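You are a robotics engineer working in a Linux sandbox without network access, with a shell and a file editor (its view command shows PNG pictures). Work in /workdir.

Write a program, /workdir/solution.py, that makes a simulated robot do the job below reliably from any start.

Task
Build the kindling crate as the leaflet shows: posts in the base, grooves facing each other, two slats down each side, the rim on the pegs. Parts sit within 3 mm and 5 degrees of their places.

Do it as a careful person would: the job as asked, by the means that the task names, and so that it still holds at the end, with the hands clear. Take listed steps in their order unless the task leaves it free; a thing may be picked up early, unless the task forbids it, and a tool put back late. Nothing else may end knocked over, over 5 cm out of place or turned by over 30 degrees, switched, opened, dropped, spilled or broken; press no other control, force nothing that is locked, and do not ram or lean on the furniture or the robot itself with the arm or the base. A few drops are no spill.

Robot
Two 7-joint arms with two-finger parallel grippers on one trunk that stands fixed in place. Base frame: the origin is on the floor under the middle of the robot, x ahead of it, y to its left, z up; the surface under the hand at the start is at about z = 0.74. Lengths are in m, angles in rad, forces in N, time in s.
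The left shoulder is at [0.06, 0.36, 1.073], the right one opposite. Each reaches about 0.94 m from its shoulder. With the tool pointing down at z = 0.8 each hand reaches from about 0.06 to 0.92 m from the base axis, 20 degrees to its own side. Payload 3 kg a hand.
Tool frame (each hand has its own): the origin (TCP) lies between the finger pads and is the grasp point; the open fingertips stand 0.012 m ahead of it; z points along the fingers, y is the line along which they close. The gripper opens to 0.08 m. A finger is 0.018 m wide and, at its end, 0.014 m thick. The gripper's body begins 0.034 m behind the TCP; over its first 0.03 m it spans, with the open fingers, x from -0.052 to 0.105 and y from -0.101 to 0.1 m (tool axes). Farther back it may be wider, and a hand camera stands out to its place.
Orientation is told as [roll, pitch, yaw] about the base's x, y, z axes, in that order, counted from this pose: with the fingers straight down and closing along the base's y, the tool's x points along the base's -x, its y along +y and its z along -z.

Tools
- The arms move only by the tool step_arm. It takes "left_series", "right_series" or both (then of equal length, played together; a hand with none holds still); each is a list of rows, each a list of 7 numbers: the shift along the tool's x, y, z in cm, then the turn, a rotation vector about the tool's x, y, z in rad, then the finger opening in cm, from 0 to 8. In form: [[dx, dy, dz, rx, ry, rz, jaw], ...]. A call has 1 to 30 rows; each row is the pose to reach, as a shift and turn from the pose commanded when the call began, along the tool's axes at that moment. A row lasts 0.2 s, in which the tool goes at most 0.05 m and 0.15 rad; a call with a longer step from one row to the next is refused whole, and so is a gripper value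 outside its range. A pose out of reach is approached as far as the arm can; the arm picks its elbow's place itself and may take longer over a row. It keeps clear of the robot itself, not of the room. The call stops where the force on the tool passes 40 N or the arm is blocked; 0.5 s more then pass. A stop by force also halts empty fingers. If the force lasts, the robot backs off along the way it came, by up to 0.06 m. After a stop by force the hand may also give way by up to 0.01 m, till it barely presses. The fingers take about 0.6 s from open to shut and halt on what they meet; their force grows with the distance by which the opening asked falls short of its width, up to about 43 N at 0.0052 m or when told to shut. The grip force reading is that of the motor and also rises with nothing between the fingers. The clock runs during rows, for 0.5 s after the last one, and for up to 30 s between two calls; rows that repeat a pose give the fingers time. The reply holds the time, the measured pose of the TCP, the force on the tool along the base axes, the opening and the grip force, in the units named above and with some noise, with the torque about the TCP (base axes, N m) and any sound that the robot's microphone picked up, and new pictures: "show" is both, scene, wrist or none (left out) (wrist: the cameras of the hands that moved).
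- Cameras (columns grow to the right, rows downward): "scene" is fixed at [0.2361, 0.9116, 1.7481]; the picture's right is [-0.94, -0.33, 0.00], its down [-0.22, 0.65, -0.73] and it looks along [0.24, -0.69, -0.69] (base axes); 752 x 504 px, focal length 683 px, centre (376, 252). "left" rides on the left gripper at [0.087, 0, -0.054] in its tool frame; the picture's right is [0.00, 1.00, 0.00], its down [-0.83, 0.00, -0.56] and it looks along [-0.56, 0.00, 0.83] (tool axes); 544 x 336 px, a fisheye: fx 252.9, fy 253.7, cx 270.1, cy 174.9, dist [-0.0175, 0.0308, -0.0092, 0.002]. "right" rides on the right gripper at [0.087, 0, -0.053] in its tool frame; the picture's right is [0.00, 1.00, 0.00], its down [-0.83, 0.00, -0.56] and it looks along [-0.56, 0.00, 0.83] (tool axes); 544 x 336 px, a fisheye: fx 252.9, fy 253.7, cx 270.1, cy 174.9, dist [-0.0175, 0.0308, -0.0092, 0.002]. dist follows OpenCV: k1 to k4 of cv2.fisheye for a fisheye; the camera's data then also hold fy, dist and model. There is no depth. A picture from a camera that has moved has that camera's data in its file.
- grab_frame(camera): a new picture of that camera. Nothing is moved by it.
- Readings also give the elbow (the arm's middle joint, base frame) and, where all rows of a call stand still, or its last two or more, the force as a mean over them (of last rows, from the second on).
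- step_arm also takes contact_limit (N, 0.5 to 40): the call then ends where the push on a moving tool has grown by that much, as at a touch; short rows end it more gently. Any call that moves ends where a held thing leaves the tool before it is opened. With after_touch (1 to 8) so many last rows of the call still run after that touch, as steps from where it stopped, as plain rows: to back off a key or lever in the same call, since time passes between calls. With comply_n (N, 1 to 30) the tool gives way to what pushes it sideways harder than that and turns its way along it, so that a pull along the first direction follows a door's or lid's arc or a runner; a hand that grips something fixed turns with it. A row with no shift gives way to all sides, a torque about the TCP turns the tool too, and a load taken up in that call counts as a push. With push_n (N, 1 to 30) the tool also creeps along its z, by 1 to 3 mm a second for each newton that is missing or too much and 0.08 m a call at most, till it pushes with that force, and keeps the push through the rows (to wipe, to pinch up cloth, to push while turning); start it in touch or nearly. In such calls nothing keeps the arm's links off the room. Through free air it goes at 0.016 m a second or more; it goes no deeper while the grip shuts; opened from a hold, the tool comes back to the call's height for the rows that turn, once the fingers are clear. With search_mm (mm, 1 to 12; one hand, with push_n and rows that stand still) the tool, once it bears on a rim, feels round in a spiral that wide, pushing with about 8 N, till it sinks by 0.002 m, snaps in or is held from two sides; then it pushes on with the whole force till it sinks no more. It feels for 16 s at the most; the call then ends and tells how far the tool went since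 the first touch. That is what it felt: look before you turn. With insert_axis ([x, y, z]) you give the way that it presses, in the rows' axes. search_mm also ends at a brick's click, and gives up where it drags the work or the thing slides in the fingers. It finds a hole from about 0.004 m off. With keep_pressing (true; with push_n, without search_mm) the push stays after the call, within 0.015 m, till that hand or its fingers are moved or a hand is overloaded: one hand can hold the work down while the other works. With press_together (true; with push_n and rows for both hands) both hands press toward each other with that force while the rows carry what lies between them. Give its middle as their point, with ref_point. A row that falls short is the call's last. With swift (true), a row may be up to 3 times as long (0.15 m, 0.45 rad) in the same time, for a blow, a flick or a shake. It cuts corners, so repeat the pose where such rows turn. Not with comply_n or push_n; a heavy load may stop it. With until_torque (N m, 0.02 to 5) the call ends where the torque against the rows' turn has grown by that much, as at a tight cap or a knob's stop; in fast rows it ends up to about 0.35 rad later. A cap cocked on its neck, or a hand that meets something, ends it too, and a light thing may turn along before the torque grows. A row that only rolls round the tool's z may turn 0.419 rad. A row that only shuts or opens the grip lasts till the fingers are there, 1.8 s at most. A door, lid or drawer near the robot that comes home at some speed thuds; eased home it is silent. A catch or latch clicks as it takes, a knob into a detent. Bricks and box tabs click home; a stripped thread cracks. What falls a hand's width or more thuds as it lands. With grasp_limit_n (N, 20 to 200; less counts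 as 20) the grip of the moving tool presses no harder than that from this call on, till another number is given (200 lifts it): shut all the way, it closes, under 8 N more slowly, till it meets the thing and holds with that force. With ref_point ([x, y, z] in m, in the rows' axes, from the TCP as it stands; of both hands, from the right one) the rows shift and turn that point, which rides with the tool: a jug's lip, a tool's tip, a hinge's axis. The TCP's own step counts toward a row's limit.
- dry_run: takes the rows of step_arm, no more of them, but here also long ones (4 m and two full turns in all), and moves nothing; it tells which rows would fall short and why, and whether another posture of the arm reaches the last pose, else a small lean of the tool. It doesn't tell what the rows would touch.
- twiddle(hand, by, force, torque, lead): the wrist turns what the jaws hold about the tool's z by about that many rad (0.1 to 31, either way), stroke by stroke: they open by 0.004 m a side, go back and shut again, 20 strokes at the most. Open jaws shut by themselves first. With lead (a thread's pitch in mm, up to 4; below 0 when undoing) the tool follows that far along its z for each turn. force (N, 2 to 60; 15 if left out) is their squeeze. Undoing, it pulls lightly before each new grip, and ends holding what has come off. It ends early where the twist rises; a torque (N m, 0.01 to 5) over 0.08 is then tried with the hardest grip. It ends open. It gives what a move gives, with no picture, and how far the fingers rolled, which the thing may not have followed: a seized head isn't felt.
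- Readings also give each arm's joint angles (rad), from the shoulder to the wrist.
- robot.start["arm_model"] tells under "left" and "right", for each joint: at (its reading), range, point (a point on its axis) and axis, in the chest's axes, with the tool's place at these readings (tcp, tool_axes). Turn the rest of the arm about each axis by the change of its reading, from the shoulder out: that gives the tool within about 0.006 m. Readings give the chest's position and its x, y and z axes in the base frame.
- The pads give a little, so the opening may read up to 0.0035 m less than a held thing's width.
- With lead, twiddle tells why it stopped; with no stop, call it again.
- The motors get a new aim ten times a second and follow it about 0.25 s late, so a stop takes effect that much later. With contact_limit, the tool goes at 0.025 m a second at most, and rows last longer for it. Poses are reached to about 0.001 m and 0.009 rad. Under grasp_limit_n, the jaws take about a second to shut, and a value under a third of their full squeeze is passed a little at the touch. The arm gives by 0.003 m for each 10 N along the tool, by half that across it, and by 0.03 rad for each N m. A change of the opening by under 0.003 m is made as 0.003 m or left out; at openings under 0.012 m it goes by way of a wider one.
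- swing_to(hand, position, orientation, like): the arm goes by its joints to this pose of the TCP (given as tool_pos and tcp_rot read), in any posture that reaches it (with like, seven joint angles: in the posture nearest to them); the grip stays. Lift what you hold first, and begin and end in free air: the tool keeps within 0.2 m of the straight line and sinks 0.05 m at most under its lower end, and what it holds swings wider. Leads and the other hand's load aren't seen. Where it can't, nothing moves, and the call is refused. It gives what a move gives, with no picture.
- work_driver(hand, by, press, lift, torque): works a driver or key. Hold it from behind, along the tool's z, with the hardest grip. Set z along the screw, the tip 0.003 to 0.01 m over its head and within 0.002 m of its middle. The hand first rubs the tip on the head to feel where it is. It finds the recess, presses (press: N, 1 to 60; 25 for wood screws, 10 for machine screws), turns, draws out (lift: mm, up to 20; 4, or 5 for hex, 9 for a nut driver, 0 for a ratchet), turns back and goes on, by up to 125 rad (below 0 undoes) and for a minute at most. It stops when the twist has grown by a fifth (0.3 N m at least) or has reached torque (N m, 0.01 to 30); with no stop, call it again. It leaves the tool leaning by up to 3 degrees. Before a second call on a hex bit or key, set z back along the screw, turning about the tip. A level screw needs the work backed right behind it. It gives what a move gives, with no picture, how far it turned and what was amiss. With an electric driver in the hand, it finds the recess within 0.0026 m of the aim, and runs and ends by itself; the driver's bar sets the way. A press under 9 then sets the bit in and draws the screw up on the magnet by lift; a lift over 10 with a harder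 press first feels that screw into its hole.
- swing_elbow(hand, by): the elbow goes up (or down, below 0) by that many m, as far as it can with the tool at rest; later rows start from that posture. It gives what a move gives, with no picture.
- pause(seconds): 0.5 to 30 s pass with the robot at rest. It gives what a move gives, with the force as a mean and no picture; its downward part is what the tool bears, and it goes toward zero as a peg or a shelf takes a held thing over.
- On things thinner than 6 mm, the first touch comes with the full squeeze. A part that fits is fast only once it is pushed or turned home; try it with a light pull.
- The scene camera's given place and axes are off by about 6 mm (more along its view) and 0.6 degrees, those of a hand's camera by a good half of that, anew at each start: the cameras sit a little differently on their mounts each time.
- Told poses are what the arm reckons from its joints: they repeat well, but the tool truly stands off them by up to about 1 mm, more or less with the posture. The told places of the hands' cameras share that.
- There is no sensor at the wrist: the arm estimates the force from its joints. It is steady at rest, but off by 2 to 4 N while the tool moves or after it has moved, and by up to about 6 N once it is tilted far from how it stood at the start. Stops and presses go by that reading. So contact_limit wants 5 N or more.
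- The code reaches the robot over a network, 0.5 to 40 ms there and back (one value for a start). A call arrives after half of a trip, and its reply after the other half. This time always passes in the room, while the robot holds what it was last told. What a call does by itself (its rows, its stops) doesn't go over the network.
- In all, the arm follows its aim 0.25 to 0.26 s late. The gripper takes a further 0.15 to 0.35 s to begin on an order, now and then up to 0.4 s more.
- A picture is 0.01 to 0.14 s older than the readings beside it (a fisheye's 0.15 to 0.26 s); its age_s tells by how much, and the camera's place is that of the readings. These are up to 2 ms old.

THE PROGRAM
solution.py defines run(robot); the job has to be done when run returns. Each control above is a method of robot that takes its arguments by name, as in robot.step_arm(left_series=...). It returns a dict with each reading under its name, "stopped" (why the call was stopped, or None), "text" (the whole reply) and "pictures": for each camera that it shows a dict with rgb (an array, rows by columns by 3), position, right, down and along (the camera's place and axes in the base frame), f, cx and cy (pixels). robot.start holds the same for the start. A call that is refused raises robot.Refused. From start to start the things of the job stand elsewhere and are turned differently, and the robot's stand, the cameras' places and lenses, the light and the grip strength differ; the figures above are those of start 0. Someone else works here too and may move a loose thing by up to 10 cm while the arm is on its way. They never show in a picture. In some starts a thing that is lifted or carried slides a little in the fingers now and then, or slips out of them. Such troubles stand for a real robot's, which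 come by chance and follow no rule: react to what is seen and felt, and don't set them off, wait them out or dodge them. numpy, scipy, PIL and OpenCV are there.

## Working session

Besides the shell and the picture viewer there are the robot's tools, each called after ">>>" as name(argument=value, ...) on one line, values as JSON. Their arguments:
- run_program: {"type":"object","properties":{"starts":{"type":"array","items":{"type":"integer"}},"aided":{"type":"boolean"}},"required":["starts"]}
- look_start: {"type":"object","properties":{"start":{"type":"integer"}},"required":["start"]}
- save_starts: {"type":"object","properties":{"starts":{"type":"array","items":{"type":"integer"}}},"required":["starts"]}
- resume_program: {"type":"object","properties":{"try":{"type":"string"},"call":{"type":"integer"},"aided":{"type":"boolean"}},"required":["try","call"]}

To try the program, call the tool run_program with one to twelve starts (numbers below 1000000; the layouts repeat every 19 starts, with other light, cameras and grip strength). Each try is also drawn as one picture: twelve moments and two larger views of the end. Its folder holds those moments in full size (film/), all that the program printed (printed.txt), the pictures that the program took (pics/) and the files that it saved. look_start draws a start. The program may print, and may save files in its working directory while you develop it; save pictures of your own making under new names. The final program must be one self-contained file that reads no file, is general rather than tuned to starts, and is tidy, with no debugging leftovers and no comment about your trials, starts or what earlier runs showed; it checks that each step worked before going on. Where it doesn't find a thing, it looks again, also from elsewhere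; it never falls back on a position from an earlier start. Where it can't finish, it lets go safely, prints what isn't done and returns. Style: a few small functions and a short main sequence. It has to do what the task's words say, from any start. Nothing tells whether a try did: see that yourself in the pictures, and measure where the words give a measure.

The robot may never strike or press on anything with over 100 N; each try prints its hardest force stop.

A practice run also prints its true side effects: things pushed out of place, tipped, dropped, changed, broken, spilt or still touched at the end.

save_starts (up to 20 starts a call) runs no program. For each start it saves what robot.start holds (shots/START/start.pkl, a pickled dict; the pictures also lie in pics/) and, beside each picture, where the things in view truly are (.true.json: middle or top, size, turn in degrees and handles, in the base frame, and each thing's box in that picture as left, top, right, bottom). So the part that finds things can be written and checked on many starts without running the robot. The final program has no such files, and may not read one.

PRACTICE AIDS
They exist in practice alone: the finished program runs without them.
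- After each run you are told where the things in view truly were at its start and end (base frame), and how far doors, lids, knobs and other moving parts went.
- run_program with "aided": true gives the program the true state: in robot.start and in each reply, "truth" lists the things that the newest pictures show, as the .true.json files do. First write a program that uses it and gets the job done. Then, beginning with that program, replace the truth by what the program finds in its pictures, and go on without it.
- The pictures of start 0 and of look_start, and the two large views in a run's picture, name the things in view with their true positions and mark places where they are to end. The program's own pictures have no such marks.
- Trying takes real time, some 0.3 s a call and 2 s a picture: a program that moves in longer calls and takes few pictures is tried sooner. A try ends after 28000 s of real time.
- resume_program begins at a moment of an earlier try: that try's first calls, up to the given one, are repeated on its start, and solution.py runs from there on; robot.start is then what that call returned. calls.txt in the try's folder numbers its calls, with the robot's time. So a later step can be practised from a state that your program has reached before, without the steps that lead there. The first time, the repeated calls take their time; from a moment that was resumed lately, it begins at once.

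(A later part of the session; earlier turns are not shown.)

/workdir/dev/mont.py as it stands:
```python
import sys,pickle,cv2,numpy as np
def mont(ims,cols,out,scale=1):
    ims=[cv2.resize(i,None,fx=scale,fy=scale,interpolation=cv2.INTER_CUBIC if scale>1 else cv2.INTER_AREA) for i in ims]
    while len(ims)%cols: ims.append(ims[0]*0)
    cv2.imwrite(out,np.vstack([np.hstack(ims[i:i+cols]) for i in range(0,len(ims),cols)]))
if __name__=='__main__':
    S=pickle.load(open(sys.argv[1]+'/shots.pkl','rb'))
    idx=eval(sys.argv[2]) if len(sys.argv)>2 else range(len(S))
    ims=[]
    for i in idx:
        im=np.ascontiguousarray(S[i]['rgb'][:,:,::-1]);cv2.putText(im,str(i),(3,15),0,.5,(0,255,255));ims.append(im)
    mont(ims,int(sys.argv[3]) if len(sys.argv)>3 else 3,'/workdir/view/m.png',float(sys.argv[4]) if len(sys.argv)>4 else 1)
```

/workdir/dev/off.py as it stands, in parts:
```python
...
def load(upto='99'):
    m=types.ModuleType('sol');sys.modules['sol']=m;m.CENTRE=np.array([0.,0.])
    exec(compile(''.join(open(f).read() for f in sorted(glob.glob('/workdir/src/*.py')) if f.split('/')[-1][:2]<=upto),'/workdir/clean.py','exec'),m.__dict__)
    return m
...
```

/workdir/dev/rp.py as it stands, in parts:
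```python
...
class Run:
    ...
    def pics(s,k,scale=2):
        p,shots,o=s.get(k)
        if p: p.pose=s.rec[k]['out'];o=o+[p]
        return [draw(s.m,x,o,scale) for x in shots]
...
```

>>> run_program(starts=[21,23,26,28,29,30,32,33], aided=true)

```text
start 21: the program ran to its end; ended at 787 s after 353 calls; force stops 0; side effects: none; picture: runs/020_start21/film.png
truly, at the start (base frame, m): crate base middle [0.616, 0.085, 0.749], turned -93.0 degrees; grooved post middle [0.581, 0.287, 0.803], turned 4.0 degrees; grooved post middle [0.413, 0.156, 0.803], turned 146.0 degrees; grooved post middle [0.465, 0.327, 0.803], turned 134.0 degrees; grooved post middle [0.519, 0.418, 0.803], turned -116.0 degrees; long slat middle [0.511, -0.179, 0.762], turned -91.0 degrees; long slat middle [0.407, -0.04, 0.762], turned -62.0 degrees; long slat middle [0.605, -0.202, 0.762], turned -77.0 degrees; long slat middle [0.801, 0.078, 0.762], turned 50.0 degrees; short slat middle [0.707, -0.23, 0.762], turned 66.0 degrees; short slat middle [0.824, -0.046, 0.762], turned -161.0 degrees; short slat middle [0.81, -0.141, 0.762], turned -136.0 degrees; short slat middle [0.69, -0.404, 0.762], turned 22.0 degrees; crate rim middle [0.764, 0.395, 0.748], turned -54.0 degrees
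truly, at the end (base frame, m): crate base middle [0.616, 0.086, 0.749], turned -93.0 degrees; grooved post middle [0.545, -0.01, 0.805], turned -3.0 degrees; grooved post middle [0.474, 0.186, 0.758], turned -56.0 degrees; grooved post middle [0.675, -0.017, 0.805], turned 87.0 degrees; grooved post middle [0.687, 0.183, 0.805], turned 177.0 degrees; long slat middle [0.511, -0.179, 0.762], turned -91.0 degrees; long slat middle [0.407, -0.04, 0.762], turned -62.0 degrees; long slat middle [0.605, -0.202, 0.762], turned -77.0 degrees; long slat middle [0.801, 0.078, 0.762], turned 50.0 degrees; short slat middle [0.707, -0.23, 0.762], turned 66.0 degrees; short slat middle [0.824, -0.046, 0.762], turned -161.0 degrees; short slat middle [0.81, -0.141, 0.762], turned -136.0 degrees; short slat middle [0.69, -0.404, 0.762], turned 22.0 degrees; crate rim middle [0.764, 0.395, 0.748], turned -54.0 degrees
[88] DROP over base [0.6  0.09 0.98]
[90] Trying again: forced drop.
[119] Found a post that had fallen.
[215] DROP over rim [0.76 0.45 0.94]
[217] Trying again: forced drop.
[253] Found a post that had fallen.
[259] Trying again: a post is turned otherwise than it seemed.
[286] Trying again: a post is not where it was.
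[321] Found a post that had fallen.
[328] Trying again: a post is turned otherwise than it seemed.
[335] Trying again: a post is turned otherwise than it seemed.
[342] Trying again: a post is turned otherwise than it seemed.
[349] Trying again: a post is turned otherwise than it seemed.
[353] Not done; still to be built in: post, long slat, short slat, long slat, short slat, long slat, short slat, long slat, short slat, rim.
calls 353 pics 105 real 1028 cpu 102 seated 3

start 23: the program ran to its end; ended at 1847 s after 846 calls; force stops 0; side effects: none; picture: runs/020_start23/film.png
truly, at the start (base frame, m): crate base middle [0.708, 0.112, 0.749], turned 7.0 degrees; grooved post middle [0.535, -0.023, 0.803], turned -125.0 degrees; grooved post middle [0.499, 0.167, 0.803], turned -102.0 degrees; grooved post middle [0.489, 0.284, 0.803], turned 115.0 degrees; grooved post middle [0.623, 0.298, 0.803], turned 46.0 degrees; long slat middle [0.745, -0.09, 0.762], turned -165.0 degrees; long slat middle [0.606, -0.287, 0.762], turned -85.0 degrees; long slat middle [0.698, -0.147, 0.762], turned -1.0 degrees; long slat middle [0.712, -0.298, 0.762], turned -77.0 degrees; short slat middle [0.892, -0.251, 0.762], turned -179.0 degrees; short slat middle [0.554, -0.256, 0.762], turned -92.0 degrees; short slat middle [0.444, -0.224, 0.762], turned -123.0 degrees; short slat middle [0.804, -0.469, 0.762], turned -86.0 degrees; crate rim middle [0.827, 0.41, 0.748], turned -75.0 degrees
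truly, at the end (base frame, m): crate base middle [0.707, 0.112, 0.749], turned 7.0 degrees; grooved post middle [0.615, 0.035, 0.805], turned 7.0 degrees; grooved post middle [0.599, 0.164, 0.805], turned -83.0 degrees; grooved post middle [0.798, 0.189, 0.805], turned -174.0 degrees; grooved post middle [0.814, 0.06, 0.805], turned 97.0 degrees; long slat middle [0.698, 0.176, 0.78], turned 7.0 degrees; long slat middle [0.698, 0.176, 0.824], turned 7.0 degrees; long slat middle [0.715, 0.047, 0.824], turned -173.0 degrees; long slat middle [0.714, 0.047, 0.78], turned 7.0 degrees; short slat middle [0.806, 0.124, 0.824], turned 98.0 degrees; short slat middle [0.608, 0.098, 0.824], turned -83.0 degrees; short slat middle [0.608, 0.099, 0.78], turned -83.0 degrees; short slat middle [0.807, 0.123, 0.78], turned 97.0 degrees; crate rim middle [0.707, 0.112, 0.855], turned -173.0 degrees
[54] DROP over short slat [0.58 0.28 0.98]
[56] Trying again: forced drop.
[88] Found a post that had fallen.
[131] DROP over base [0.69 0.08 0.98]
[133] Trying again: forced drop.
[169] Found a post that had fallen.
[230] Trying again: a post is not where it was.
[261] Found a post that had fallen.
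[291] Trying again: a post does not sit in its place.
[376] Found a post that had fallen.
[553] Trying again: a short slat is not where it was.
[576] Trying again: a short slat is not where it was.
[761] Trying again: a short slat slid in the fingers.
[846] The crate is built.
calls 846 pics 249 real 2324 cpu 227 seated 13

start 26: the program ran to its end; ended at 791 s after 352 calls; force stops 0; side effects: none; picture: runs/020_start26/film.png
truly, at the start (base frame, m): crate base middle [0.701, 0.067, 0.749], turned -173.0 degrees; grooved post middle [0.486, 0.119, 0.803], turned 65.0 degrees; grooved post middle [0.507, 0.425, 0.803], turned 160.0 degrees; grooved post middle [0.562, 0.293, 0.803], turned 69.0 degrees; grooved post middle [0.417, 0.471, 0.803], turned 177.0 degrees; long slat middle [0.671, -0.095, 0.762], turned -28.0 degrees; long slat middle [0.405, -0.161, 0.762], turned -3.0 degrees; long slat middle [0.595, -0.273, 0.762], turned 32.0 degrees; long slat middle [0.518, -0.438, 0.762], turned 35.0 degrees; short slat middle [0.676, -0.185, 0.762], turned -6.0 degrees; short slat middle [0.785, -0.451, 0.762], turned 122.0 degrees; short slat middle [0.826, -0.18, 0.762], turned 22.0 degrees; short slat middle [0.749, -0.323, 0.762], turned 14.0 degrees; crate rim middle [0.731, 0.307, 0.748], turned 0.0 degrees
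truly, at the end (base frame, m): crate base middle [0.66, 0.068, 0.749], turned -173.0 degrees; grooved post middle [0.552, 0.12, 0.805], turned -83.0 degrees; grooved post middle [0.751, 0.145, 0.805], turned -173.0 degrees; grooved post middle [0.457, -0.054, 0.758], turned -85.0 degrees; grooved post middle [0.401, 0.087, 0.803], turned 96.0 degrees; long slat middle [0.682, -0.101, 0.762], turned -28.0 degrees; long slat middle [0.405, -0.161, 0.762], turned -3.0 degrees; long slat middle [0.595, -0.273, 0.762], turned 32.0 degrees; long slat middle [0.518, -0.438, 0.762], turned 35.0 degrees; short slat middle [0.676, -0.185, 0.762], turned -6.0 degrees; short slat middle [0.785, -0.451, 0.762], turned 122.0 degrees; short slat middle [0.826, -0.18, 0.762], turned 22.0 degrees; short slat middle [0.749, -0.323, 0.762], turned 14.0 degrees; crate rim middle [0.731, 0.307, 0.748], turned 0.0 degrees
[98] DROP over long slat [ 0.51 -0.05  0.98]
[100] Trying again: forced drop.
[128] Found a post that had fallen.
[173] DROP over base [0.68 0.13 0.98]
[175] Trying again: forced drop.
[211] Found a post that had fallen.
[218] Trying again: a post is turned otherwise than it seemed.
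[250] Trying again: a post is turned otherwise than it seemed.
[258] Trying again: a post is turned otherwise than it seemed.
[274] Trying again: the crate is not where it was.
[309] Trying again: the crate is not where it was.
[344] Trying again: the crate is not where it was.
[352] Not done; still to be built in: post, post, long slat, short slat, long slat, short slat, long slat, short slat, long slat, short slat, rim.
calls 352 pics 103 real 1051 cpu 79 seated 2

start 28: the program ran to its end; ended at 1110 s after 543 calls; force stops 0; side effects: none; picture: runs/020_start28/film.png
truly, at the start (base frame, m): crate base middle [0.561, 0.122, 0.749], turned -93.0 degrees; grooved post middle [0.497, 0.479, 0.803], turned -96.0 degrees; grooved post middle [0.784, 0.181, 0.803], turned 65.0 degrees; grooved post middle [0.526, 0.365, 0.803], turned -82.0 degrees; grooved post middle [0.742, 0.113, 0.803], turned -89.0 degrees; long slat middle [0.476, -0.21, 0.762], turned -88.0 degrees; long slat middle [0.529, -0.231, 0.762], turned -99.0 degrees; long slat middle [0.308, -0.031, 0.762], turned 73.0 degrees; long slat middle [0.657, -0.145, 0.762], turned -111.0 degrees; short slat middle [0.747, -0.141, 0.762], turned -103.0 degrees; short slat middle [0.636, -0.435, 0.762], turned -28.0 degrees; short slat middle [0.802, 0.009, 0.762], turned 96.0 degrees; short slat middle [0.584, -0.197, 0.762], turned 94.0 degrees; crate rim middle [0.731, 0.468, 0.748], turned -65.0 degrees
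truly, at the end (base frame, m): crate base middle [0.561, 0.121, 0.749], turned -94.0 degrees; grooved post middle [0.489, 0.025, 0.805], turned -4.0 degrees; grooved post middle [0.619, 0.017, 0.805], turned 86.0 degrees; grooved post middle [0.502, 0.225, 0.805], turned -94.0 degrees; grooved post middle [0.632, 0.217, 0.805], turned 177.0 degrees; long slat middle [0.626, 0.116, 0.824], turned -94.0 degrees; long slat middle [0.496, 0.125, 0.78], turned 86.0 degrees; long slat middle [0.626, 0.116, 0.78], turned -94.0 degrees; short slat middle [0.554, 0.021, 0.78], turned -4.0 degrees; short slat middle [0.553, 0.021, 0.824], turned 176.0 degrees; short slat middle [0.566, 0.221, 0.824], turned -4.0 degrees; short slat middle [0.566, 0.221, 0.78], turned -4.0 degrees; crate rim middle [0.56, 0.121, 0.855], turned -94.0 degrees
[84] Trying again: stopped in row 14 (left hand): the held thing left the tool; the commanded pose is now the measured one.
[112] Found a post that had fallen.
[290] Trying again: a long slat does not sit in its place.
[394] Trying again: a short slat slid in the fingers.
[543] The crate is built.
calls 543 pics 158 real 1582 cpu 89 seated 13

start 29: the program ran to its end; ended at 1045 s after 449 calls; force stops 0; side effects: none; picture: runs/020_start29/film.png
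truly, at the start (base frame, m): crate base middle [0.609, 0.091, 0.749], turned -90.0 degrees; grooved post middle [0.599, 0.3, 0.803], turned -31.0 degrees; grooved post middle [0.589, 0.515, 0.803], turned -141.0 degrees; grooved post middle [0.801, 0.229, 0.803], turned -179.0 degrees; grooved post middle [0.443, 0.184, 0.803], turned 114.0 degrees; long slat middle [0.385, -0.057, 0.762], turned -32.0 degrees; long slat middle [0.809, -0.327, 0.762], turned -159.0 degrees; long slat middle [0.493, -0.226, 0.762], turned 139.0 degrees; long slat middle [0.812, 0.089, 0.762], turned -93.0 degrees; short slat middle [0.721, -0.09, 0.762], turned 1.0 degrees; short slat middle [0.761, 0.127, 0.762], turned 86.0 degrees; short slat middle [0.534, -0.097, 0.762], turned 12.0 degrees; short slat middle [0.685, -0.14, 0.762], turned 177.0 degrees; crate rim middle [0.788, 0.463, 0.748], turned 70.0 degrees
truly, at the end (base frame, m): crate base middle [0.609, 0.092, 0.749], turned -90.0 degrees; grooved post middle [0.544, -0.008, 0.805], turned 0.0 degrees; grooved post middle [0.479, 0.392, 0.758], turned 58.0 degrees; grooved post middle [0.674, 0.192, 0.805], turned -180.0 degrees; grooved post middle [0.674, -0.007, 0.805], turned 90.0 degrees; long slat middle [0.385, -0.057, 0.762], turned -32.0 degrees; long slat middle [0.809, -0.327, 0.762], turned -159.0 degrees; long slat middle [0.493, -0.226, 0.762], turned 139.0 degrees; long slat middle [0.812, 0.089, 0.762], turned -93.0 degrees; short slat middle [0.721, -0.09, 0.762], turned 1.0 degrees; short slat middle [0.441, 0.318, 0.746], turned -145.0 degrees; short slat middle [0.534, -0.097, 0.762], turned 12.0 degrees; short slat middle [0.685, -0.14, 0.762], turned 177.0 degrees; crate rim middle [0.788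, 0.463, 0.748], turned 70.0 degrees
[110] DROP over base [0.58 0.07 0.98]
[112] Trying again: forced drop.
[142] Found a post that had fallen.
[148] Trying again: a post is turned otherwise than it seemed.
[219] DROP over short slat [0.41 0.33 0.98]
[221] Trying again: forced drop.
[260] Found a short slat that had fallen.
[267] Found a post that had fallen.
[274] Trying again: a post is turned otherwise than it seemed.
[282] Trying again: a post is turned otherwise than it seemed.
[289] Trying again: a post is turned otherwise than it seemed.
[321] Trying again: a post does not sit in its place.
[358] Found a post that had fallen.
[396] Trying again: a post is turned otherwise than it seemed.
[403] Trying again: a post is turned otherwise than it seemed.
[410] Trying again: a post is turned otherwise than it seemed.
[417] Trying again: a post is turned otherwise than it seemed.
[424] Trying again: a post is turned otherwise than it seemed.
[431] Trying again: a post is turned otherwise than it seemed.
[438] Trying again: a post is turned otherwise than it seemed.
[445] Trying again: a post is turned otherwise than it seemed.
[449] Not done; still to be built in: post, long slat, short slat, long slat, short slat, long slat, short slat, long slat, short slat, rim.
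calls 449 pics 128 real 1355 cpu 145 seated 3

start 30: the program ran to its end; ended at 1520 s after 714 calls; force stops 0; side effects: none; picture: runs/020_start30/film.png
truly, at the start (base frame, m): crate base middle [0.583, -0.041, 0.749], turned -90.0 degrees; grooved post middle [0.552, 0.134, 0.803], turned -7.0 degrees; grooved post middle [0.452, 0.011, 0.803], turned -85.0 degrees; grooved post middle [0.426, 0.107, 0.803], turned 180.0 degrees; grooved post middle [0.518, 0.233, 0.803], turned 167.0 degrees; long slat middle [0.611, -0.329, 0.762], turned -69.0 degrees; long slat middle [0.764, -0.487, 0.762], turned 95.0 degrees; long slat middle [0.468, -0.325, 0.762], turned -30.0 degrees; long slat middle [0.729, 0.017, 0.762], turned 113.0 degrees; short slat middle [0.831, -0.227, 0.762], turned 122.0 degrees; short slat middle [0.825, -0.097, 0.762], turned -89.0 degrees; short slat middle [0.908, -0.384, 0.762], turned -56.0 degrees; short slat middle [0.734, -0.273, 0.762], turned -111.0 degrees; crate rim middle [0.752, 0.277, 0.748], turned 90.0 degrees
truly, at the end (base frame, m): crate base middle [0.583, -0.042, 0.749], turned -90.0 degrees; grooved post middle [0.648, -0.142, 0.805], turned 90.0 degrees; grooved post middle [0.647, 0.058, 0.805], turned -179.0 degrees; grooved post middle [0.517, 0.058, 0.805], turned -90.0 degrees; grooved post middle [0.518, -0.143, 0.805], turned 1.0 degrees; long slat middle [0.517, -0.041, 0.824], turned 90.0 degrees; long slat middle [0.517, -0.043, 0.78], turned 91.0 degrees; long slat middle [0.288, 0.001, 0.746], turned -1.0 degrees; long slat middle [0.648, -0.043, 0.78], turned -90.0 degrees; short slat middle [0.581, 0.058, 0.78], turned -180.0 degrees; short slat middle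 [0.583, -0.142, 0.824], turned -180.0 degrees; short slat middle [0.581, 0.058, 0.824], turned 0.0 degrees; short slat middle [0.584, -0.142, 0.78], turned 0.0 degrees; crate rim middle [0.583, -0.042, 0.855], turned 90.0 degrees
[53] Trying again: stopped in row 4 (left hand): the held thing left the tool; the commanded pose is now the measured one.
[154] DROP over base [ 0.6  -0.    0.98]
[156] Trying again: forced drop.
[194] Found a post that had fallen.
[208] Trying again: a post slid in the fingers.
[274] DROP over rim [ 0.58 -0.34  0.94]
[276] Trying again: forced drop.
[305] Found a long slat that had fallen.
[312] Found a long slat that had fallen.
[319] Found a post that had fallen.
[596] Trying again: a long slat slid in the fingers.
[607] Trying again: a long slat slid in the fingers.
[659] Trying again: a long slat is not where it was.
[714] The crate is built.
calls 714 pics 203 real 1940 cpu 142 seated 13

start 32: the program ran to its end; ended at 1359 s after 651 calls; force stops 0; side effects: none; picture: runs/020_start32/film.png
truly, at the start (base frame, m): crate base middle [0.617, 0.005, 0.749], turned -99.0 degrees; grooved post middle [0.472, 0.012, 0.803], turned 4.0 degrees; grooved post middle [0.425, 0.123, 0.803], turned -124.0 degrees; grooved post middle [0.489, 0.335, 0.803], turned -172.0 degrees; grooved post middle [0.525, 0.507, 0.803], turned -166.0 degrees; long slat middle [0.377, -0.067, 0.762], turned -89.0 degrees; long slat middle [0.752, -0.466, 0.762], turned -12.0 degrees; long slat middle [0.575, -0.296, 0.762], turned 131.0 degrees; long slat middle [0.77, 0.033, 0.762], turned 85.0 degrees; short slat middle [0.863, -0.267, 0.762], turned -73.0 degrees; short slat middle [0.722, -0.2, 0.762], turned -5.0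 degrees; short slat middle [0.705, -0.323, 0.762], turned 158.0 degrees; short slat middle [0.409, -0.251, 0.762], turned 55.0 degrees; crate rim middle [0.809, 0.334, 0.748], turned -9.0 degrees; leaflet middle [1.019, 0.0, 0.873], turned -90.0 degrees
truly, at the end (base frame, m): crate base middle [0.618, 0.003, 0.749], turned -99.0 degrees; grooved post middle [0.666, -0.106, 0.805], turned 82.0 degrees; grooved post middle [0.698, 0.092, 0.805], turned 171.0 degrees; grooved post middle [0.569, 0.113, 0.805], turned -99.0 degrees; grooved post middle [0.537, -0.085, 0.805], turned -9.0 degrees; long slat middle [0.682, -0.007, 0.824], turned -99.0 degrees; long slat middle [0.682, -0.008, 0.78], turned -99.0 degrees; long slat middle [0.554, 0.013, 0.78], turned 81.0 degrees; long slat middle [0.553, 0.013, 0.824], turned 81.0 degrees; short slat middle [0.633, 0.102, 0.824], turned 171.0 degrees; short slat middle [0.601, -0.095, 0.78], turned -9.0 degrees; short slat middle [0.601, -0.095, 0.824], turned 171.0 degrees; short slat middle [0.633, 0.102, 0.78], turned 171.0 degrees; crate rim middle [0.618, 0.004, 0.855], turned 81.0 degrees
[55] DROP over long slat [ 0.43 -0.03  0.98]
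[57] Trying again: forced drop.
[87] Found a long slat that had fallen.
[97] Found a post that had fallen.
[202] DROP over base [0.62 0.02 0.92]
[204] Trying again: forced drop.
[239] Found a post that had fallen.
[267] Trying again: a post is turned otherwise than it seemed.
[295] Trying again: a post does not sit in its place.
[327] Found a post that had fallen.
[651] The crate is built.
calls 651 pics 188 real 1749 cpu 136 seated 13

start 33: the program ran to its end; ended at 1455 s after 649 calls; force stops 0; side effects: none; picture: runs/020_start33/film.png
truly, at the start (base frame, m): crate base middle [0.434, 0.066, 0.749], turned -170.0 degrees; grooved post middle [0.65, 0.05, 0.803], turned -11.0 degrees; grooved post middle [0.338, 0.453, 0.803], turned -110.0 degrees; grooved post middle [0.443, 0.212, 0.803], turned -91.0 degrees; grooved post middle [0.381, 0.276, 0.803], turned -90.0 degrees; long slat middle [0.583, -0.21, 0.762], turned -88.0 degrees; long slat middle [0.366, -0.212, 0.762], turned -68.0 degrees; long slat middle [0.626, -0.283, 0.762], turned 91.0 degrees; long slat middle [0.737, 0.147, 0.762], turned 81.0 degrees; short slat middle [0.804, -0.02, 0.762], turned 58.0 degrees; short slat middle [0.734, -0.247, 0.762], turned -170.0 degrees; short slat middle [0.655, -0.102, 0.762], turned -104.0 degrees; short slat middle [0.806, -0.337, 0.762], turned 171.0 degrees; crate rim middle [0.624, 0.387, 0.748], turned -99.0 degrees
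truly, at the end (base frame, m): crate base middle [0.434, 0.065, 0.749], turned -170.0 degrees; grooved post middle [0.324, 0.113, 0.805], turned -80.0 degrees; grooved post middle [0.543, 0.018, 0.805], turned 99.0 degrees; grooved post middle [0.521, 0.146, 0.805], turned -170.0 degrees; grooved post middle [0.346, -0.015, 0.805], turned 10.0 degrees; long slat middle [0.444, 0.001, 0.824], turned -170.0 degrees; long slat middle [0.444, 0.001, 0.78], turned -170.0 degrees; long slat middle [0.422, 0.13, 0.78], turned 10.0 degrees; long slat middle [0.423, 0.13, 0.824], turned -171.0 degrees; short slat middle [0.533, 0.081, 0.824], turned 100.0 degrees; short slat middle [0.533, 0.083, 0.78], turned -81.0 degrees; short slat middle [0.335, 0.049, 0.78], turned -80.0 degrees; short slat middle [0.335, 0.049, 0.824], turned 99.0 degrees; crate rim middle [0.434, 0.065, 0.855], turned -170.0 degrees
[85] DROP over base [0.44 0.05 0.98]
[87] Trying again: forced drop.
[117] Found a post that had fallen.
[126] Trying again: the fingers met something over a post.
[197] DROP over long slat [0.71 0.15 0.98]
[199] Trying again: forced drop.
[239] Found a post that had fallen.
[373] Trying again: a short slat slid in the fingers.
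[525] Trying again: no part that is needed can be gripped.
[560] Found a long slat that had fallen.
[649] The crate is built.
calls 649 pics 180 real 1917 cpu 161 seated 13
```

```bash
cd /workdir && L(){ grep -v -e guarded -e 'slid#' -e '  load' -e 'crate#' -e '^\[[0-9 s]*\]     [a-z]' -e TEXT runs/020_start$1/log.txt | awk -v a=$2 -v b=$3 '{n=substr($1,2)+0; if(n>=a&&n<=b)print}' | cut -c1-170; }; L 21 250 350; echo; L 29 142 150;  L 29 262 322; echo; L 26 205 345
```

```text
[253 536s]   STRAY#114 post (0.7809 0.3580 0.7602 | -87.7 1.1 -128.2) sup 0.82 first (0.7815 0.3623 0.7587 | -90.4 5.0 -122.0)
[253 536s] PRINT Found a post that had fallen.
[253 536s] PICK post (0.7809 0.3580 0.7602 | -87.7 1.1 -128.2) left cost 14.5 grasp (-0.0000 -0.0150 -0.0000 | 90.0 -90.0 0.0) [-0.035, 0.805, -0.023]
[256 550s]   refit#116 post  [77] sup 0.55 [ 0.2 -0.8 -1.1 -5.9 17.3 -6.6]
[259 554s]   refit#117 post  [77, 78] sup 0.75 [   0.6    0.     0.6 1221.  -984.9   65.7]
[259 554s]   gripped w 0.0499 F 0.1
[259 554s] PRINT Trying again: a post is turned otherwise than it seemed.
[259 554s] PICK post (0.7817 0.3572 0.7597 | 4.4 87.3 -33.9) left cost 15.7 grasp (-0.0150 -0.0000 -0.0000 | 0.0 -90.0 0.0) [-0.131, 0.859, 0.164]
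[261 561s]   refit#118 post  [79] sup 0.64 [-0.7 -0.  -0.4  9.4  8.  -3.6]
[264 565s]   refit#119 post  [79, 80] sup 0.76 [ 0.5  0.2  0.7 -4.1 -6.4  2. ]
[267 568s]   gripped w 0.0355 F 22.7
[269 570s] SET DOWN post (0.4020 0.1680 0.7580 | 135.0 90.0 0.0) left onward 9.0
[273 580s]   refit#120 post held [82] sup 0.86 [ -0.2  -0.    2.6  -0.4 -28.7   3.1]
[281 590s]   refit#121 post  [83, 84] sup 0.91 [ 0.1  0.3 -0.   1.3 -0.7 -0.8]
[281 590s] PICK post (0.4021 0.1683 0.7580 | -162.8 89.9 62.1) left cost 5.8 grasp (0.0000 0.0000 0.0285 | -0.0 -45.0 -0.0) [-0.066, -0.279, 0.494]
[283 596s]   refit#122 post  [85] sup 0.70 [-0.2  0.3  0.  -1.1  0.8  1.3]
[286 601s]   refit#123 post  [85, 86] sup 0.10 [   0.     0.     0.  1110.2 1111.3    0.1]
[286 601s]   gripped w 0.0495 F 0.0
[286 601s] PRINT Trying again: a post is not where it was.
[286 601s] TAKE STOCK from shot 87
[312 662s]   adopt#145 False 0.20 [-0.9 -2.6 -0.   6.5 -1.6 -0.7]
[321 699s]   STRAY#154 post (0.4742 0.1865 0.7578 | 65.1 89.7 -68.7) sup 0.93 first (0.4739 0.1850 0.7572 | -95.1 -86.0 142.2)
[321 699s] PRINT Found a post that had fallen.
[321 699s] PICK post (0.4742 0.1865 0.7578 | 65.1 89.7 -68.7) left cost 6.0 grasp (-0.0000 -0.0000 0.0285 | -0.0 -45.0 0.0) [-0.194, -0.019, 0.538]
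[325 714s]   refit#156 post  [98] sup 0.78 [-0.2 -0.3  0.1  5.4  2.3 -0.7]
[328 718s]   refit#157 post  [98, 99] sup 0.92 [   0.2   -0.1   -0.1 1088.4 1132.6   -0.3]
[328 718s]   gripped w 0.0495 F 0.1
[328 718s] PRINT Trying again: a post is turned otherwise than it seemed.
[328 718s] PICK post (0.4742 0.1861 0.7578 | -90.0 -0.0 136.1) left cost 6.3 grasp (-0.0000 0.0000 0.0277 | 0.0 53.0 -90.0) [0.073, 0.396, 0.578]
[332 734s]   refit#158 post  [100] sup 0.79 [ 0.3  0.5  0.1  0.2 -0.4 -1.8]
[335 738s]   refit#159 post  [100, 101] sup 0.91 [    0.3     0.3     0.1 -1091.6 -1129.5    -0.7]
[335 738s]   gripped w 0.0495 F 0.1
[335 738s] PRINT Trying again: a post is turned otherwise than it seemed.
[335 738s] PICK post (0.4748 0.1869 0.7581 | 1.6 90.0 -132.4) left cost 7.0 grasp (-0.0000 -0.0000 0.0285 | 0.0 -45.0 -0.0) [1.843, 0.737, -1.07]
[339 751s]   refit#160 post  [102] sup 0.74 [-1.2 -1.2 -0.1  0.5  0.   3.3]
[342 755s]   refit#161 post  [102, 103] sup 0.93 [   0.4   -0.1   -0.4 1087.9 1132.9   -0.5]
[342 755s]   gripped w 0.0495 F 0.1
[342 755s] PRINT Trying again: a post is turned otherwise than it seemed.
[342 755s] PICK post (0.4740 0.1857 0.7576 | -90.0 -0.0 136.2) left cost 7.3 grasp (-0.0000 0.0000 0.0277 | 0.0 53.0 -90.0) [1.674, 0.579, -0.983]
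[346 768s]   refit#162 post  [104] sup 0.74 [ 0.1  0.4  0.4  0.5 -1.  -2.3]
[349 772s]   refit#163 post  [104, 105] sup 0.88 [    0.7     0.7     0.3 -1093.3 -1128.6    -0.2]
[349 772s]   gripped w 0.0495 F 0.1
[349 772s] PRINT Trying again: a post is turned otherwise than it seemed.

[142 300s]   STRAY#63 post (0.6271 0.0593 0.7762 | -89.3 -0.6 -101.1) sup 0.76 first (0.6277 0.0603 0.7850 | 82.9 10.4 81.2)
[142 300s] PRINT Found a post that had fallen.
[142 300s] PICK post (0.6271 0.0593 0.7762 | -89.3 -0.6 -101.1) left cost 13.9 grasp (0.0000 -0.0000 0.0000 | 90.0 -90.0 0.0) [0.222, 0.442, 0.237]
[145 314s]   refit#65 post  [46] sup 0.74 [ 0.7 -0.3 -0.6  8.1 10.5 -3.5]
[148 317s]   refit#66 post  [46, 47] sup 0.78 [   0.3    0.4    0.1 1543.4 -311.5    3.7]
[148 317s]   gripped w 0.05 F 0.1
[148 317s] PRINT Trying again: a post is turned otherwise than it seemed.
[148 317s] PICK post (0.6281 0.0594 0.7757 | -10.8 89.7 -22.1) left cost 13.9 grasp (0.0000 0.0000 0.0000 | -180.0 90.0 0.0) [0.241, 0.646, 0.26]
[267 603s]   STRAY#132 post (0.4788 0.3913 0.7580 | -83.6 89.9 -70.6) sup 0.90 first (0.4789 0.3922 0.7578 | 91.3 -5.9 103.6)
[267 603s] PRINT Found a post that had fallen.
[267 603s] PICK post (0.3895 0.1035 0.7581 | -58.0 90.0 166.8) left cost 5.8 grasp (-0.0000 -0.0000 0.0285 | -0.0 -45.0 0.0) [-0.531, -0.063, 0.4]
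[271 619s]   refit#134 post  [80] sup 0.79 [-0.5  0.6 -0.1 -0.  -0.   4.9]
[274 624s]   refit#135 post  [80, 81] sup 0.96 [   0.4   -0.3    0.1 1111.6 1110.    -1.2]
[274 624s]   gripped w 0.05 F 0.0
[274 624s] PRINT Trying again: a post is turned otherwise than it seemed.
[274 624s] PICK post (0.4788 0.3913 0.7580 | -83.6 89.9 -70.6) left cost 5.8 grasp (0.0000 -0.0000 0.0285 | -0.0 -45.0 -0.0) [0.12, 0.494, 0.834]
[279 638s]   refit#136 post  [82] sup 0.73 [ 0.5 -0.3 -0.1  1.7  0.6  0.5]
[282 642s]   refit#137 post  [82, 83] sup 0.92 [    0.2     0.2    -0.1 -1530.3  -355.1     0. ]
[282 642s]   gripped w 0.05 F 0.0
[282 642s] PRINT Trying again: a post is turned otherwise than it seemed.
[282 642s] PICK post (0.4795 0.3912 0.7579 | -90.0 0.0 -76.9) left cost 6.3 grasp (0.0000 0.0000 0.0277 | 0.0 53.0 -90.0) [-0.335, 0.623, 0.229]
[286 655s]   refit#138 post  [84] sup 0.67 [-1.2 -0.3  0.1  0.3  0.1 -1.3]
[289 659s]   refit#139 post  [84, 85] sup 0.86 [   0.1   -0.1    0.1 1530.9  352.4    0.1]
[289 659s]   gripped w 0.05 F 0.1
[289 659s] PRINT Trying again: a post is turned otherwise than it seemed.
[289 659s] PICK post (0.3894 0.1037 0.7580 | -90.0 -0.0 134.9) left cost 6.8 grasp (-0.0000 0.0000 0.0285 | -0.0 -45.0 90.0) [-0.81, 0.672, 0.714]
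[291 669s]   UNWIND left [-1.3, -0.586, 0.614, 2.461, 0.351, 1.201, -1.087]
[292 671s]        [-0.588, -0.475, -0.01, 2.477, -0.005, 1.138, -0.78]
[295 679s]   refit#140 post  [86] sup 0.90 [ 0.   0.5 -0.  -0.1 -0.1  4.9]
[298 683s]   refit#141 post  [86, 87] sup 0.94 [-0.3 -0.2 -0.1  0.5 -0.6 -3.2]
[301 688s]   gripped w 0.0355 F 36.5
[303 689s] INSERT post [100. -65.  56.] left polar [-0.27  0.64  0.83 -0.76 -0.21 -0.51]
[306 697s]   refit#142 post held [89] sup 0.87 [-0.2 -0.   0.2  0.2 -0.1  1. ]
[309 702s]   refit#144 post held [90] sup 0.90 [-0.   0.  -0.  -0.3  1.7 -1.7]
[321 724s]   adopt#148 False 0.90 [   0.4   -0.7    0.1   -0.1    3.  1570.7]
[321 724s] PRINT Trying again: a post does not sit in its place.
[321 724s] TAKE STOCK from shot 94

[211 454s]   STRAY#106 post (0.6855 0.1367 0.7759 | -101.8 -89.2 -41.0) sup 0.72 first (0.6726 0.1248 0.7740 | 143.7 81.4 5.9)
[211 454s] PRINT Found a post that had fallen.
[211 454s] PICK post (0.6855 0.1367 0.7759 | -101.8 -89.2 -41.0) left cost 13.9 grasp (0.0000 0.0000 0.0000 | 0.0 90.0 0.0) [0.164, 0.51, 0.176]
[215 473s]   refit#108 post  [66] sup 0.56 [ -0.5  -0.1  -0.3 -20.8  -9.6   5.3]
[218 476s]   refit#109 post  [66, 67] sup 0.70 [    1.     -0.1     0.8 -1243.6  -955.     -1.7]
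[218 476s]   gripped w 0.05 F 0.0
[218 476s] PRINT Trying again: a post is turned otherwise than it seemed.
[218 476s] PICK post (0.6861 0.1364 0.7764 | 89.9 0.3 127.0) right cost 14.1 grasp (0.0000 -0.0000 -0.0300 | -90.0 -90.0 0.0) [-0.695, -0.476, 0.082]
[223 496s]   refit#110 post  [68] sup 0.74 [-0.5  1.6 -1.4 10.9  6.7 -1.3]
[226 499s]   refit#111 post  [68, 69] sup 0.74 [ 0.1 -0.5  0.6 -3.6 -1.5  1.4]
[229 504s]   gripped w 0.0354 F 23.0
[231 505s] SET DOWN post (0.4020 0.0870 0.7580 | 90.0 0.0 180.0) right onward 9.1
[234 513s]   refit#112 post held [71] sup 0.79 [-0.6 -0.2  0.7  1.6  2.6  6. ]
[242 524s]   refit#113 post  [72, 73] sup 0.76 [ 0.3 -2.2 -0.1 -0.4  0.1  5.6]
[242 524s] PICK post (0.4023 0.0848 0.7579 | 90.0 -0.0 -179.7) right cost 6.0 grasp (0.0000 -0.0000 0.0285 | 0.0 -45.0 -90.0) [-0.014, 0.469, 0.77]
[247 540s]   refit#114 post  [74] sup 0.94 [ 0.5  0.4  0.1  0.4 -0.1 -8.4]
[250 545s]   refit#115 post  [74, 75] sup 0.86 [  -0.7   -0.2   -0.4   -4.1 1570.7    8.9]
[250 545s]   gripped w 0.0494 F 0.0
[250 545s] PRINT Trying again: a post is turned otherwise than it seemed.
[250 545s] PICK post (0.4022 0.0850 0.7576 | 23.8 -90.0 -113.3) left cost 7.0 grasp (-0.0000 -0.0000 0.0277 | 0.0 53.0 0.0) [-0.934, -0.501, 0.298]
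[255 561s]   refit#116 post  [76] sup 0.66 [ 0.7 -0.9  0.5 -1.4  0.3  2.5]
[258 565s]   refit#117 post  [76, 77] sup 0.78 [    0.3     0.3     0.1    16.6 -1570.2    -0.3]
[258 565s]   gripped w 0.05 F 0.0
[258 565s] PRINT Trying again: a post is turned otherwise than it seemed.
[258 565s] PICK post (0.4031 0.0844 0.7581 | 90.0 -0.0 -179.5) right cost 7.0 grasp (0.0000 0.0000 0.0285 | 0.0 -45.0 -90.0) [-0.899, -0.496, 0.271]
[263 581s]   refit#118 post  [78] sup 0.93 [ -0.2   0.6  -0.1   0.1  -0.8 -11.2]
[266 585s]   refit#119 post  [78, 79] sup 0.80 [-1.  -0.4 -0.5  0.1  0.  10.6]
[269 590s]   gripped w 0.0356 F 22.8
[271 591s] INSERT post [100. -65.  56.] right polar [ 0.49  0.8   0.83 -0.28 -0.73 -1.16]
[274 600s]   refit#120 post held [81] sup 0.77 [ 0.   0.  -0.5 -0.7  1.9  1.3]
[274 600s] PRINT Trying again: the crate is not where it was.
[280 612s]   refit#122 post held [83] sup 0.92 [ 0.3  0.   0.4 -0.2 -8.8 -0.4]
[280 612s]   INSPECT [ 0.2  0.   0.2 -0.4 -5.6 -1. ] true-est [ 0.5 -0.7  0.8] tilt 55/54.6
[280 612s] TAKE STOCK from shot 84
[307 676s] INSERT post [100. -65.  56.] right polar [ 0.49  0.8   0.83 -0.28 -0.73 -1.15]
[309 684s]   refit#142 post held [92] sup 0.72 [-0.   0.1 -0.1 -1.6  6.4  0.2]
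[309 684s] PRINT Trying again: the crate is not where it was.
[315 697s]   refit#144 post held [94] sup 0.80 [ 0.4  0.   0.1 -0.1 -3.2 -0.5]
[315 697s]   INSPECT [ 0.  -0.   0.1  0.2 -3.6 -1.7] true-est [ 0.7 -1.5  1.1] tilt 55/54.6
[315 697s] TAKE STOCK from shot 95
[318 708s]   UNWIND right [-2.548, 0.927, 2.192, 2.421, -0.721, 1.428, -0.164]
[319 708s]        [-2.548, 0.927, 2.192, 2.421, -0.721, 1.428, -0.164]
[341 756s] INSERT post [100. -65.  56.] right polar [ 0.49  0.8   0.83 -0.28 -0.73 -1.16]
[344 764s]   refit#158 post held [103] sup 0.72 [-0.3  0.1  0.1 -1.8  1.7  4.9]
[344 764s] PRINT Trying again: the crate is not where it was.
```

```bash
cd /workdir && cat > dev/L <<'E'
#!/bin/bash
grep -v -e guarded -e 'slid#' -e '  load' -e TEXT ${4:+-e "$4"} /workdir/runs/$1/log.txt | awk -v a=$2 -v b=$3 '{n=substr($1,2)+0; if(n>=a&&n<=b)print}' | cut -c1-160 | sed 's/ [0-9]*s\]/]/;s/  */ /g'
E
chmod +x dev/L; dev/L 020_start30 590 690; echo; dev/L 020_start28 268 320 ; echo; dev/L 020_start33 200 240 ; dev/L 020_start33 520 562; dev/L 020_start23 548 580
```

```text
[590] INSERT long slat [ 0. 65. 75.] left polar [-0.69 0.59 0.84 -0.6 -0.51 -0.09]
[593] crate#237 [170] hits 0.82/209 [ 0.5 0.7 0.3 0. -0. 1.4] [ 0. -0. -0.] [ 0.1 -0. -15.2] [-0.2 0.1 -0.9] [ 0. -0.1 10.3]
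[596] PRINT Trying again: a long slat slid in the fingers.
[603] refit#239 long slat held [173] sup 0.85 [ 0.4 -0. 1.7 0.2 -6. 0.4]
[603] INSPECT [ 1. -0. 1.9 0.1 -9.4 0.8] true-est [-0.3 -0.5 -2.6] tilt 125/54.6
[603] INSERT long slat [ 0. 65. 75.] left polar [-0.69 0.59 0.84 -0.6 -0.5 -0.09]
[607] PRINT Trying again: a long slat slid in the fingers.
[614] refit#241 long slat held [176] sup 0.87 [-0.2 -0. -0.5 0.1 7.4 0.3]
[614] INSPECT [ 0. -0. 0. 0. 4.1 0.7] true-est [-0.1 -0. -2.1] tilt 125/54.9
[614] INSERT long slat [ 0. 65. 75.] left polar [-0.69 0.59 0.84 -0.6 -0.5 -0.09]
[618] crate#243 [177] hits 0.82/202 [-0.1 0. -0.1 -0.4 0.5 0.5] [0. 0. 0.] [ 0.1 -0.1 0.8] [-0.3 0. -3. ] [ 0.1 0.1 11.2]
[621] crate#245 [177, 178] hits 0.82/397 [-0.2 -0.3 0.3 0.3 0.5 -0.9] [ 0. 0. -0.] [ 0.1 0.1 -2.1] [-0.3 0. 0.3] [ 0.2 -0.1 10.1]
[633] crate#247 [180, 181] hits 0.86/526 [ 0.3 0.9 0.1 -0.5 -0.6 -2.2] [-0. 0. 10.9] [ 0.3 0.3 -0.6] [-0.2 0.1 9.3] [-0. 0.1 7.8]
[633] adopt#248 True 0.83 [ 1. 0.6 0.7 -13. -2.8 0.6]
[633] PICK long slat (0.4624 -0.3307 0.7446 | 89.9 -0.1 132.0) right cost 18.5 grasp (0.0800 0.0107 0.0000 | -90.0 -0.0 -45.0) [-0.244, -0.501, -0.318]
[638] refit#249 long slat [182] sup 0.86 [ 0. 0.7 1.5 -1.9 -0.1 4.1]
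[641] refit#250 long slat [182, 183] sup 0.59 [ 0.3 -0.9 -0.6 0.9 0.9 -1.8]
[644] gripped w 0.0433 F 31.3
[646] SET DOWN long slat (0.3720 0.0000 0.8280 | -90.0 90.0 0.0) right onward 11.3
[659] refit#252 long slat [186, 187] sup 0.18 [ 1.6 -2.6 0. -0.1 -0. -65.6]
[659] PRINT Trying again: a long slat is not where it was.
[659] TAKE STOCK from shot 188
[682] adopt#266 True 0.58 [ 1.4 0.1 0. -0.9 -1.1 0. ]
[682] base (0.5824 -0.0430 0.7490 | -0.0 -0.0 90.3) 
[682] rim (0.7514 0.2781 0.7481 | -0.1 -0.1 90.3) 
[682] stock#267 mounts [-3.3 -1.2 2.1 -5.4 -4.6 -1.4] [ 0. 0.1 0.1 -0.2 -2.3 -1.1]
[682] PICK rim (0.7514 0.2781 0.7481 | -0.1 -0.1 90.3) left cost 4.0 grasp (0.0000 0.0690 0.0080 | 0.0 20.0 180.0) [-0.918, -0.496, 0.286]
[686] refit#268 rim [196] sup 0.95 [ 0.2 -0.5 0.4 -0.8 0.4 0.4]
[689] refit#269 rim [196, 197] sup 0.93 [ 0.1 0.1 0.1 -0.4 -0.5 -0.1]

[268] refit#108 long slat [79, 80] sup 0.92 [-0.3 0. 0.2 0.1 -0.1 0.1]
[271] gripped w 0.0115 F 30.0
[273] INSERT long slat [ 0. -65. 31.] right polar [ 0.67 0.72 0.8 -0.26 0.24 0.04]
[275] crate#110 [82] hits 0.85/275 [-0.2 0.8 0.2 -0.4 1.3 2.5] [-0.1 -0.1 7.4] [-0. 0. 0.] [0.1 0.2 3.8] [ 0. -0.2 0. ]
[278] crate#112 [82, 83] hits 0.87/551 [-0.5 -0.3 -0.2 0.2 -0.8 -1.2] [0.3 0. 8.8] [0. 0. 0.] [ 0.2 -0. -1.2] [ 0.1 -0.1 3.1]
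[290] crate#114 [85, 86] hits 0.87/611 [ 0.7 0.4 0.1 0.5 -0.2 -0.4] [ 0.1 -0. 6.7] [ 0. -0. 0.] [ 0. 0.2 -6. ] [0. 0. 0.]
[290] adopt#115 False 0.29 [ 0. 0.2 -0. -0.1 -0.1 -3.1]
[290] PRINT Trying again: a long slat does not sit in its place.
[290] TAKE STOCK from shot 87
[316] adopt#133 False 0.47 [-0.3 -2.9 -1. 5.2 -2.4 3.6]

[201] TAKE STOCK from shot 62
[230] adopt#120 False 0.25 [ 1.3 1.4 -0.2 2.3 3. 3140.3]
[230] adopt#121 False 0.16 [ -0.1 -0.3 -1.1 3.3 -2.8 -1569.8]
[239] STRAY#130 post (0.6948 0.1218 0.7584 | -125.7 -89.6 -130.1) sup 0.83 first (0.6954 0.1217 0.7598 | -55.8 -85.5 159.9)
[239] PRINT Found a post that had fallen.
[239] base (0.4348 0.0649 0.7490 | -0.0 -0.0 9.6) 
[239] rim (0.6235 0.3866 0.7480 | -0.0 -0.0 81.3) 
[239] post (0.3374 0.4525 0.8029 | 0.0 0.0 -110.2) 
[239] long slat (0.5833 -0.2107 0.7620 | -0.0 -0.0 92.1) 
[239] long slat (0.3659 -0.2129 0.7620 | -0.0 -0.0 111.6) 
[239] long slat (0.6263 -0.2834 0.7620 | -0.0 0.0 91.1) 
[239] short slat (0.6551 -0.1026 0.7620 | -0.0 -0.0 76.0) 
[239] short slat (0.7344 -0.2482 0.7621 | -0.0 0.0 9.9) 
[239] short slat (0.8048 -0.0210 0.7620 | -0.0 -0.0 58.1) 
[239] short slat (0.8067 -0.3384 0.7621 | 0.0 0.0 170.4) 
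[239] long slat (1.0876 0.3680 0.7620 | -0.0 0.0 87.3) 
[239] post (0.6948 0.1218 0.7584 | -125.7 -89.6 -130.1) 
[239] stock#131 mounts [ 4.9 4.6 -8.1 3. 5.1 0.8] [-1.6 0.2 4.7 -5.2 2.2 -5.5]
[239] PICK post (0.3374 0.4525 0.8029 | 0.0 0.0 -110.2) left cost 4.7 grasp (0.0000 -0.0000 0.0315 | -0.0 15.0 90.0) [-0.04, 0.634, 0.428]
[525] crate#213 [146, 147] hits 0.82/1192 [ 0.2 0.2 0.2 -0. -1.7 -1.4] [-0.1 -0.3 -4.9] [ 0.2 -0.3 2.5] [ 0.2 -0.3 -10. ] [-0.6 0.1 -0.6]
[525] adopt#214 True 0.81 [ 0.3 -0.4 0.2 -4.9 -7.8 -1.5]
[525] PRINT Trying again: no part that is needed can be gripped.
[525] TAKE STOCK from shot 148
[552] adopt#228 False 0.41 [-1. -0.7 0.5 2.2 1.3 1.5]
[560] STRAY#237 long slat (0.7649 0.1391 0.7456 | 91.4 0.4 -98.6) sup 0.86 first (0.7651 0.1396 0.7476 | 88.4 1.1 81.0)
[560] PRINT Found a long slat that had fallen.
[560] base (0.4348 0.0653 0.7489 | -0.0 0.0 9.6) 
[560] rim (0.6233 0.3866 0.7480 | -0.0 -0.0 81.3) 
[560] long slat (0.7649 0.1391 0.7456 | 91.4 0.4 -98.6) 
[560] stock#238 mounts [ 4.9 4.6 -8.1 3. 5.1 0.8] [-1.6 0.2 4.7 -5.2 2.2 -5.5]
[560] PICK long slat (0.7649 0.1391 0.7456 | 91.4 0.4 -98.6) left cost 18.5 grasp (-0.0800 0.0108 -0.0000 | 90.0 0.0 -135.0) [0.005, 0.876, 0.382]
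[562] refit#239 long slat [159] sup 0.85 [ 0.4 0.9 0.4 -2.8 25.3 -2.3]
[550] crate#302 [167, 168] hits 0.93/912 [-0.2 -0.1 -0.1 -0.2 0.3 -1.2] [ 0.1 -0. -4. ] [0.2 0.2 0.9] [ 0.2 -0.1 -9.9] [0.4 0.1 2.6]
[550] adopt#303 True 0.72 [-0.5 -0.2 0.8 4.1 2.9 5.4]
[550] PICK short slat (0.5529 -0.2568 0.7619 | -0.0 -0.0 88.4) left cost 8.8 grasp (0.0160 -0.0000 0.0180 | 0.0 -0.0 180.0) [0.241, 0.855, 0.086]
[553] refit#304 short slat [169] sup 0.00 [0. 0. 0. 0. 0. 0.]
[553] gripped w 0.0254 F 0.0
[553] PRINT Trying again: a short slat is not where it was.
[553] TAKE STOCK from shot 170
[571] base (0.7069 0.1111 0.7490 | 0.0 0.0 7.0) 
[571] rim (0.8265 0.4097 0.7480 | -0.0 -0.0 105.3) 
[571] long slat (0.6979 -0.1474 0.7620 | 0.0 0.0 -0.9) 
[571] long slat (0.6057 -0.2876 0.7620 | -0.0 -0.0 94.9) 
[571] short slat (0.5533 -0.2572 0.7620 | -0.0 -0.0 88.3) 
[571] short slat (0.8916 -0.2516 0.7619 | -0.0 -0.0 1.1) 
[571] short slat (0.8039 -0.4704 0.7620 | -0.0 0.0 94.2) 
[571] stock#312 mounts [ 0. 1. -0.6 -0.5 -5. 0.2] [-2.5 3.9 3.3 -4.7 -4.4 4.2]
[571] PICK short slat (0.5533 -0.2572 0.7620 | -0.0 -0.0 88.3) left cost 9.8 grasp (0.0160 -0.0000 0.0180 | 0.0 -0.0 180.0) [-0.269, -0.496, -0.293]
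[572] UNWIND right [0.045, -0.569, -0.569, 2.464, -0.318, 1.192, -0.511]
[573] [-0.586, -0.48, -0.01, 2.48, -0.005, 1.136, -0.778]
[576] refit#313 short slat [178] sup 0.00 [0. 0. 0. 0. 0. 0.]
[576] gripped w 0.0254 F 0.1
[576] PRINT Trying again: a short slat is not where it was.
[576] TAKE STOCK from shot 179
```

```bash
cd /workdir && dev/L 020_start28 316 345 | grep -v "slat (" ; cd dev; export OMP_NUM_THREADS=1; cat > v.py <<'E'
from rp import *
m=load();ims=[]
for a in sys.argv[2:]:
    st,k,*j=a.split(':');r=Run(sys.argv[1]+'_start'+st,m)
    if k[0]=='s': ims.append(cv2.imread(r.files[int(k[1:])]));continue
    p=r.pics(int(k),1);ims+=[p[int(i)] for i in j] if j else p
mont(ims,2 if len(ims)<7 else 3,'../view/a.png')
E
python v.py 020 28:115 23:304 26:s81 30:266:-1:-2 30:252 29:s87
```

```text
[316] adopt#133 False 0.47 [-0.3 -2.9 -1. 5.2 -2.4 3.6]
[345] adopt#160 True 0.85 [ 1.4 1. -0.3 -0.3 -0.4 -4.6]
[345] base (0.5616 0.1213 0.7492 | -0.0 0.0 86.2) 
[345] rim (0.7300 0.4679 0.7480 | 0.0 -0.0 114.6) 
[345] stock#161 mounts [-1.7 -0.9 1.4 -5. 0.8 0.4] [-1.7 -2.2 -1.9 -1.1 1.2 6.2]
```

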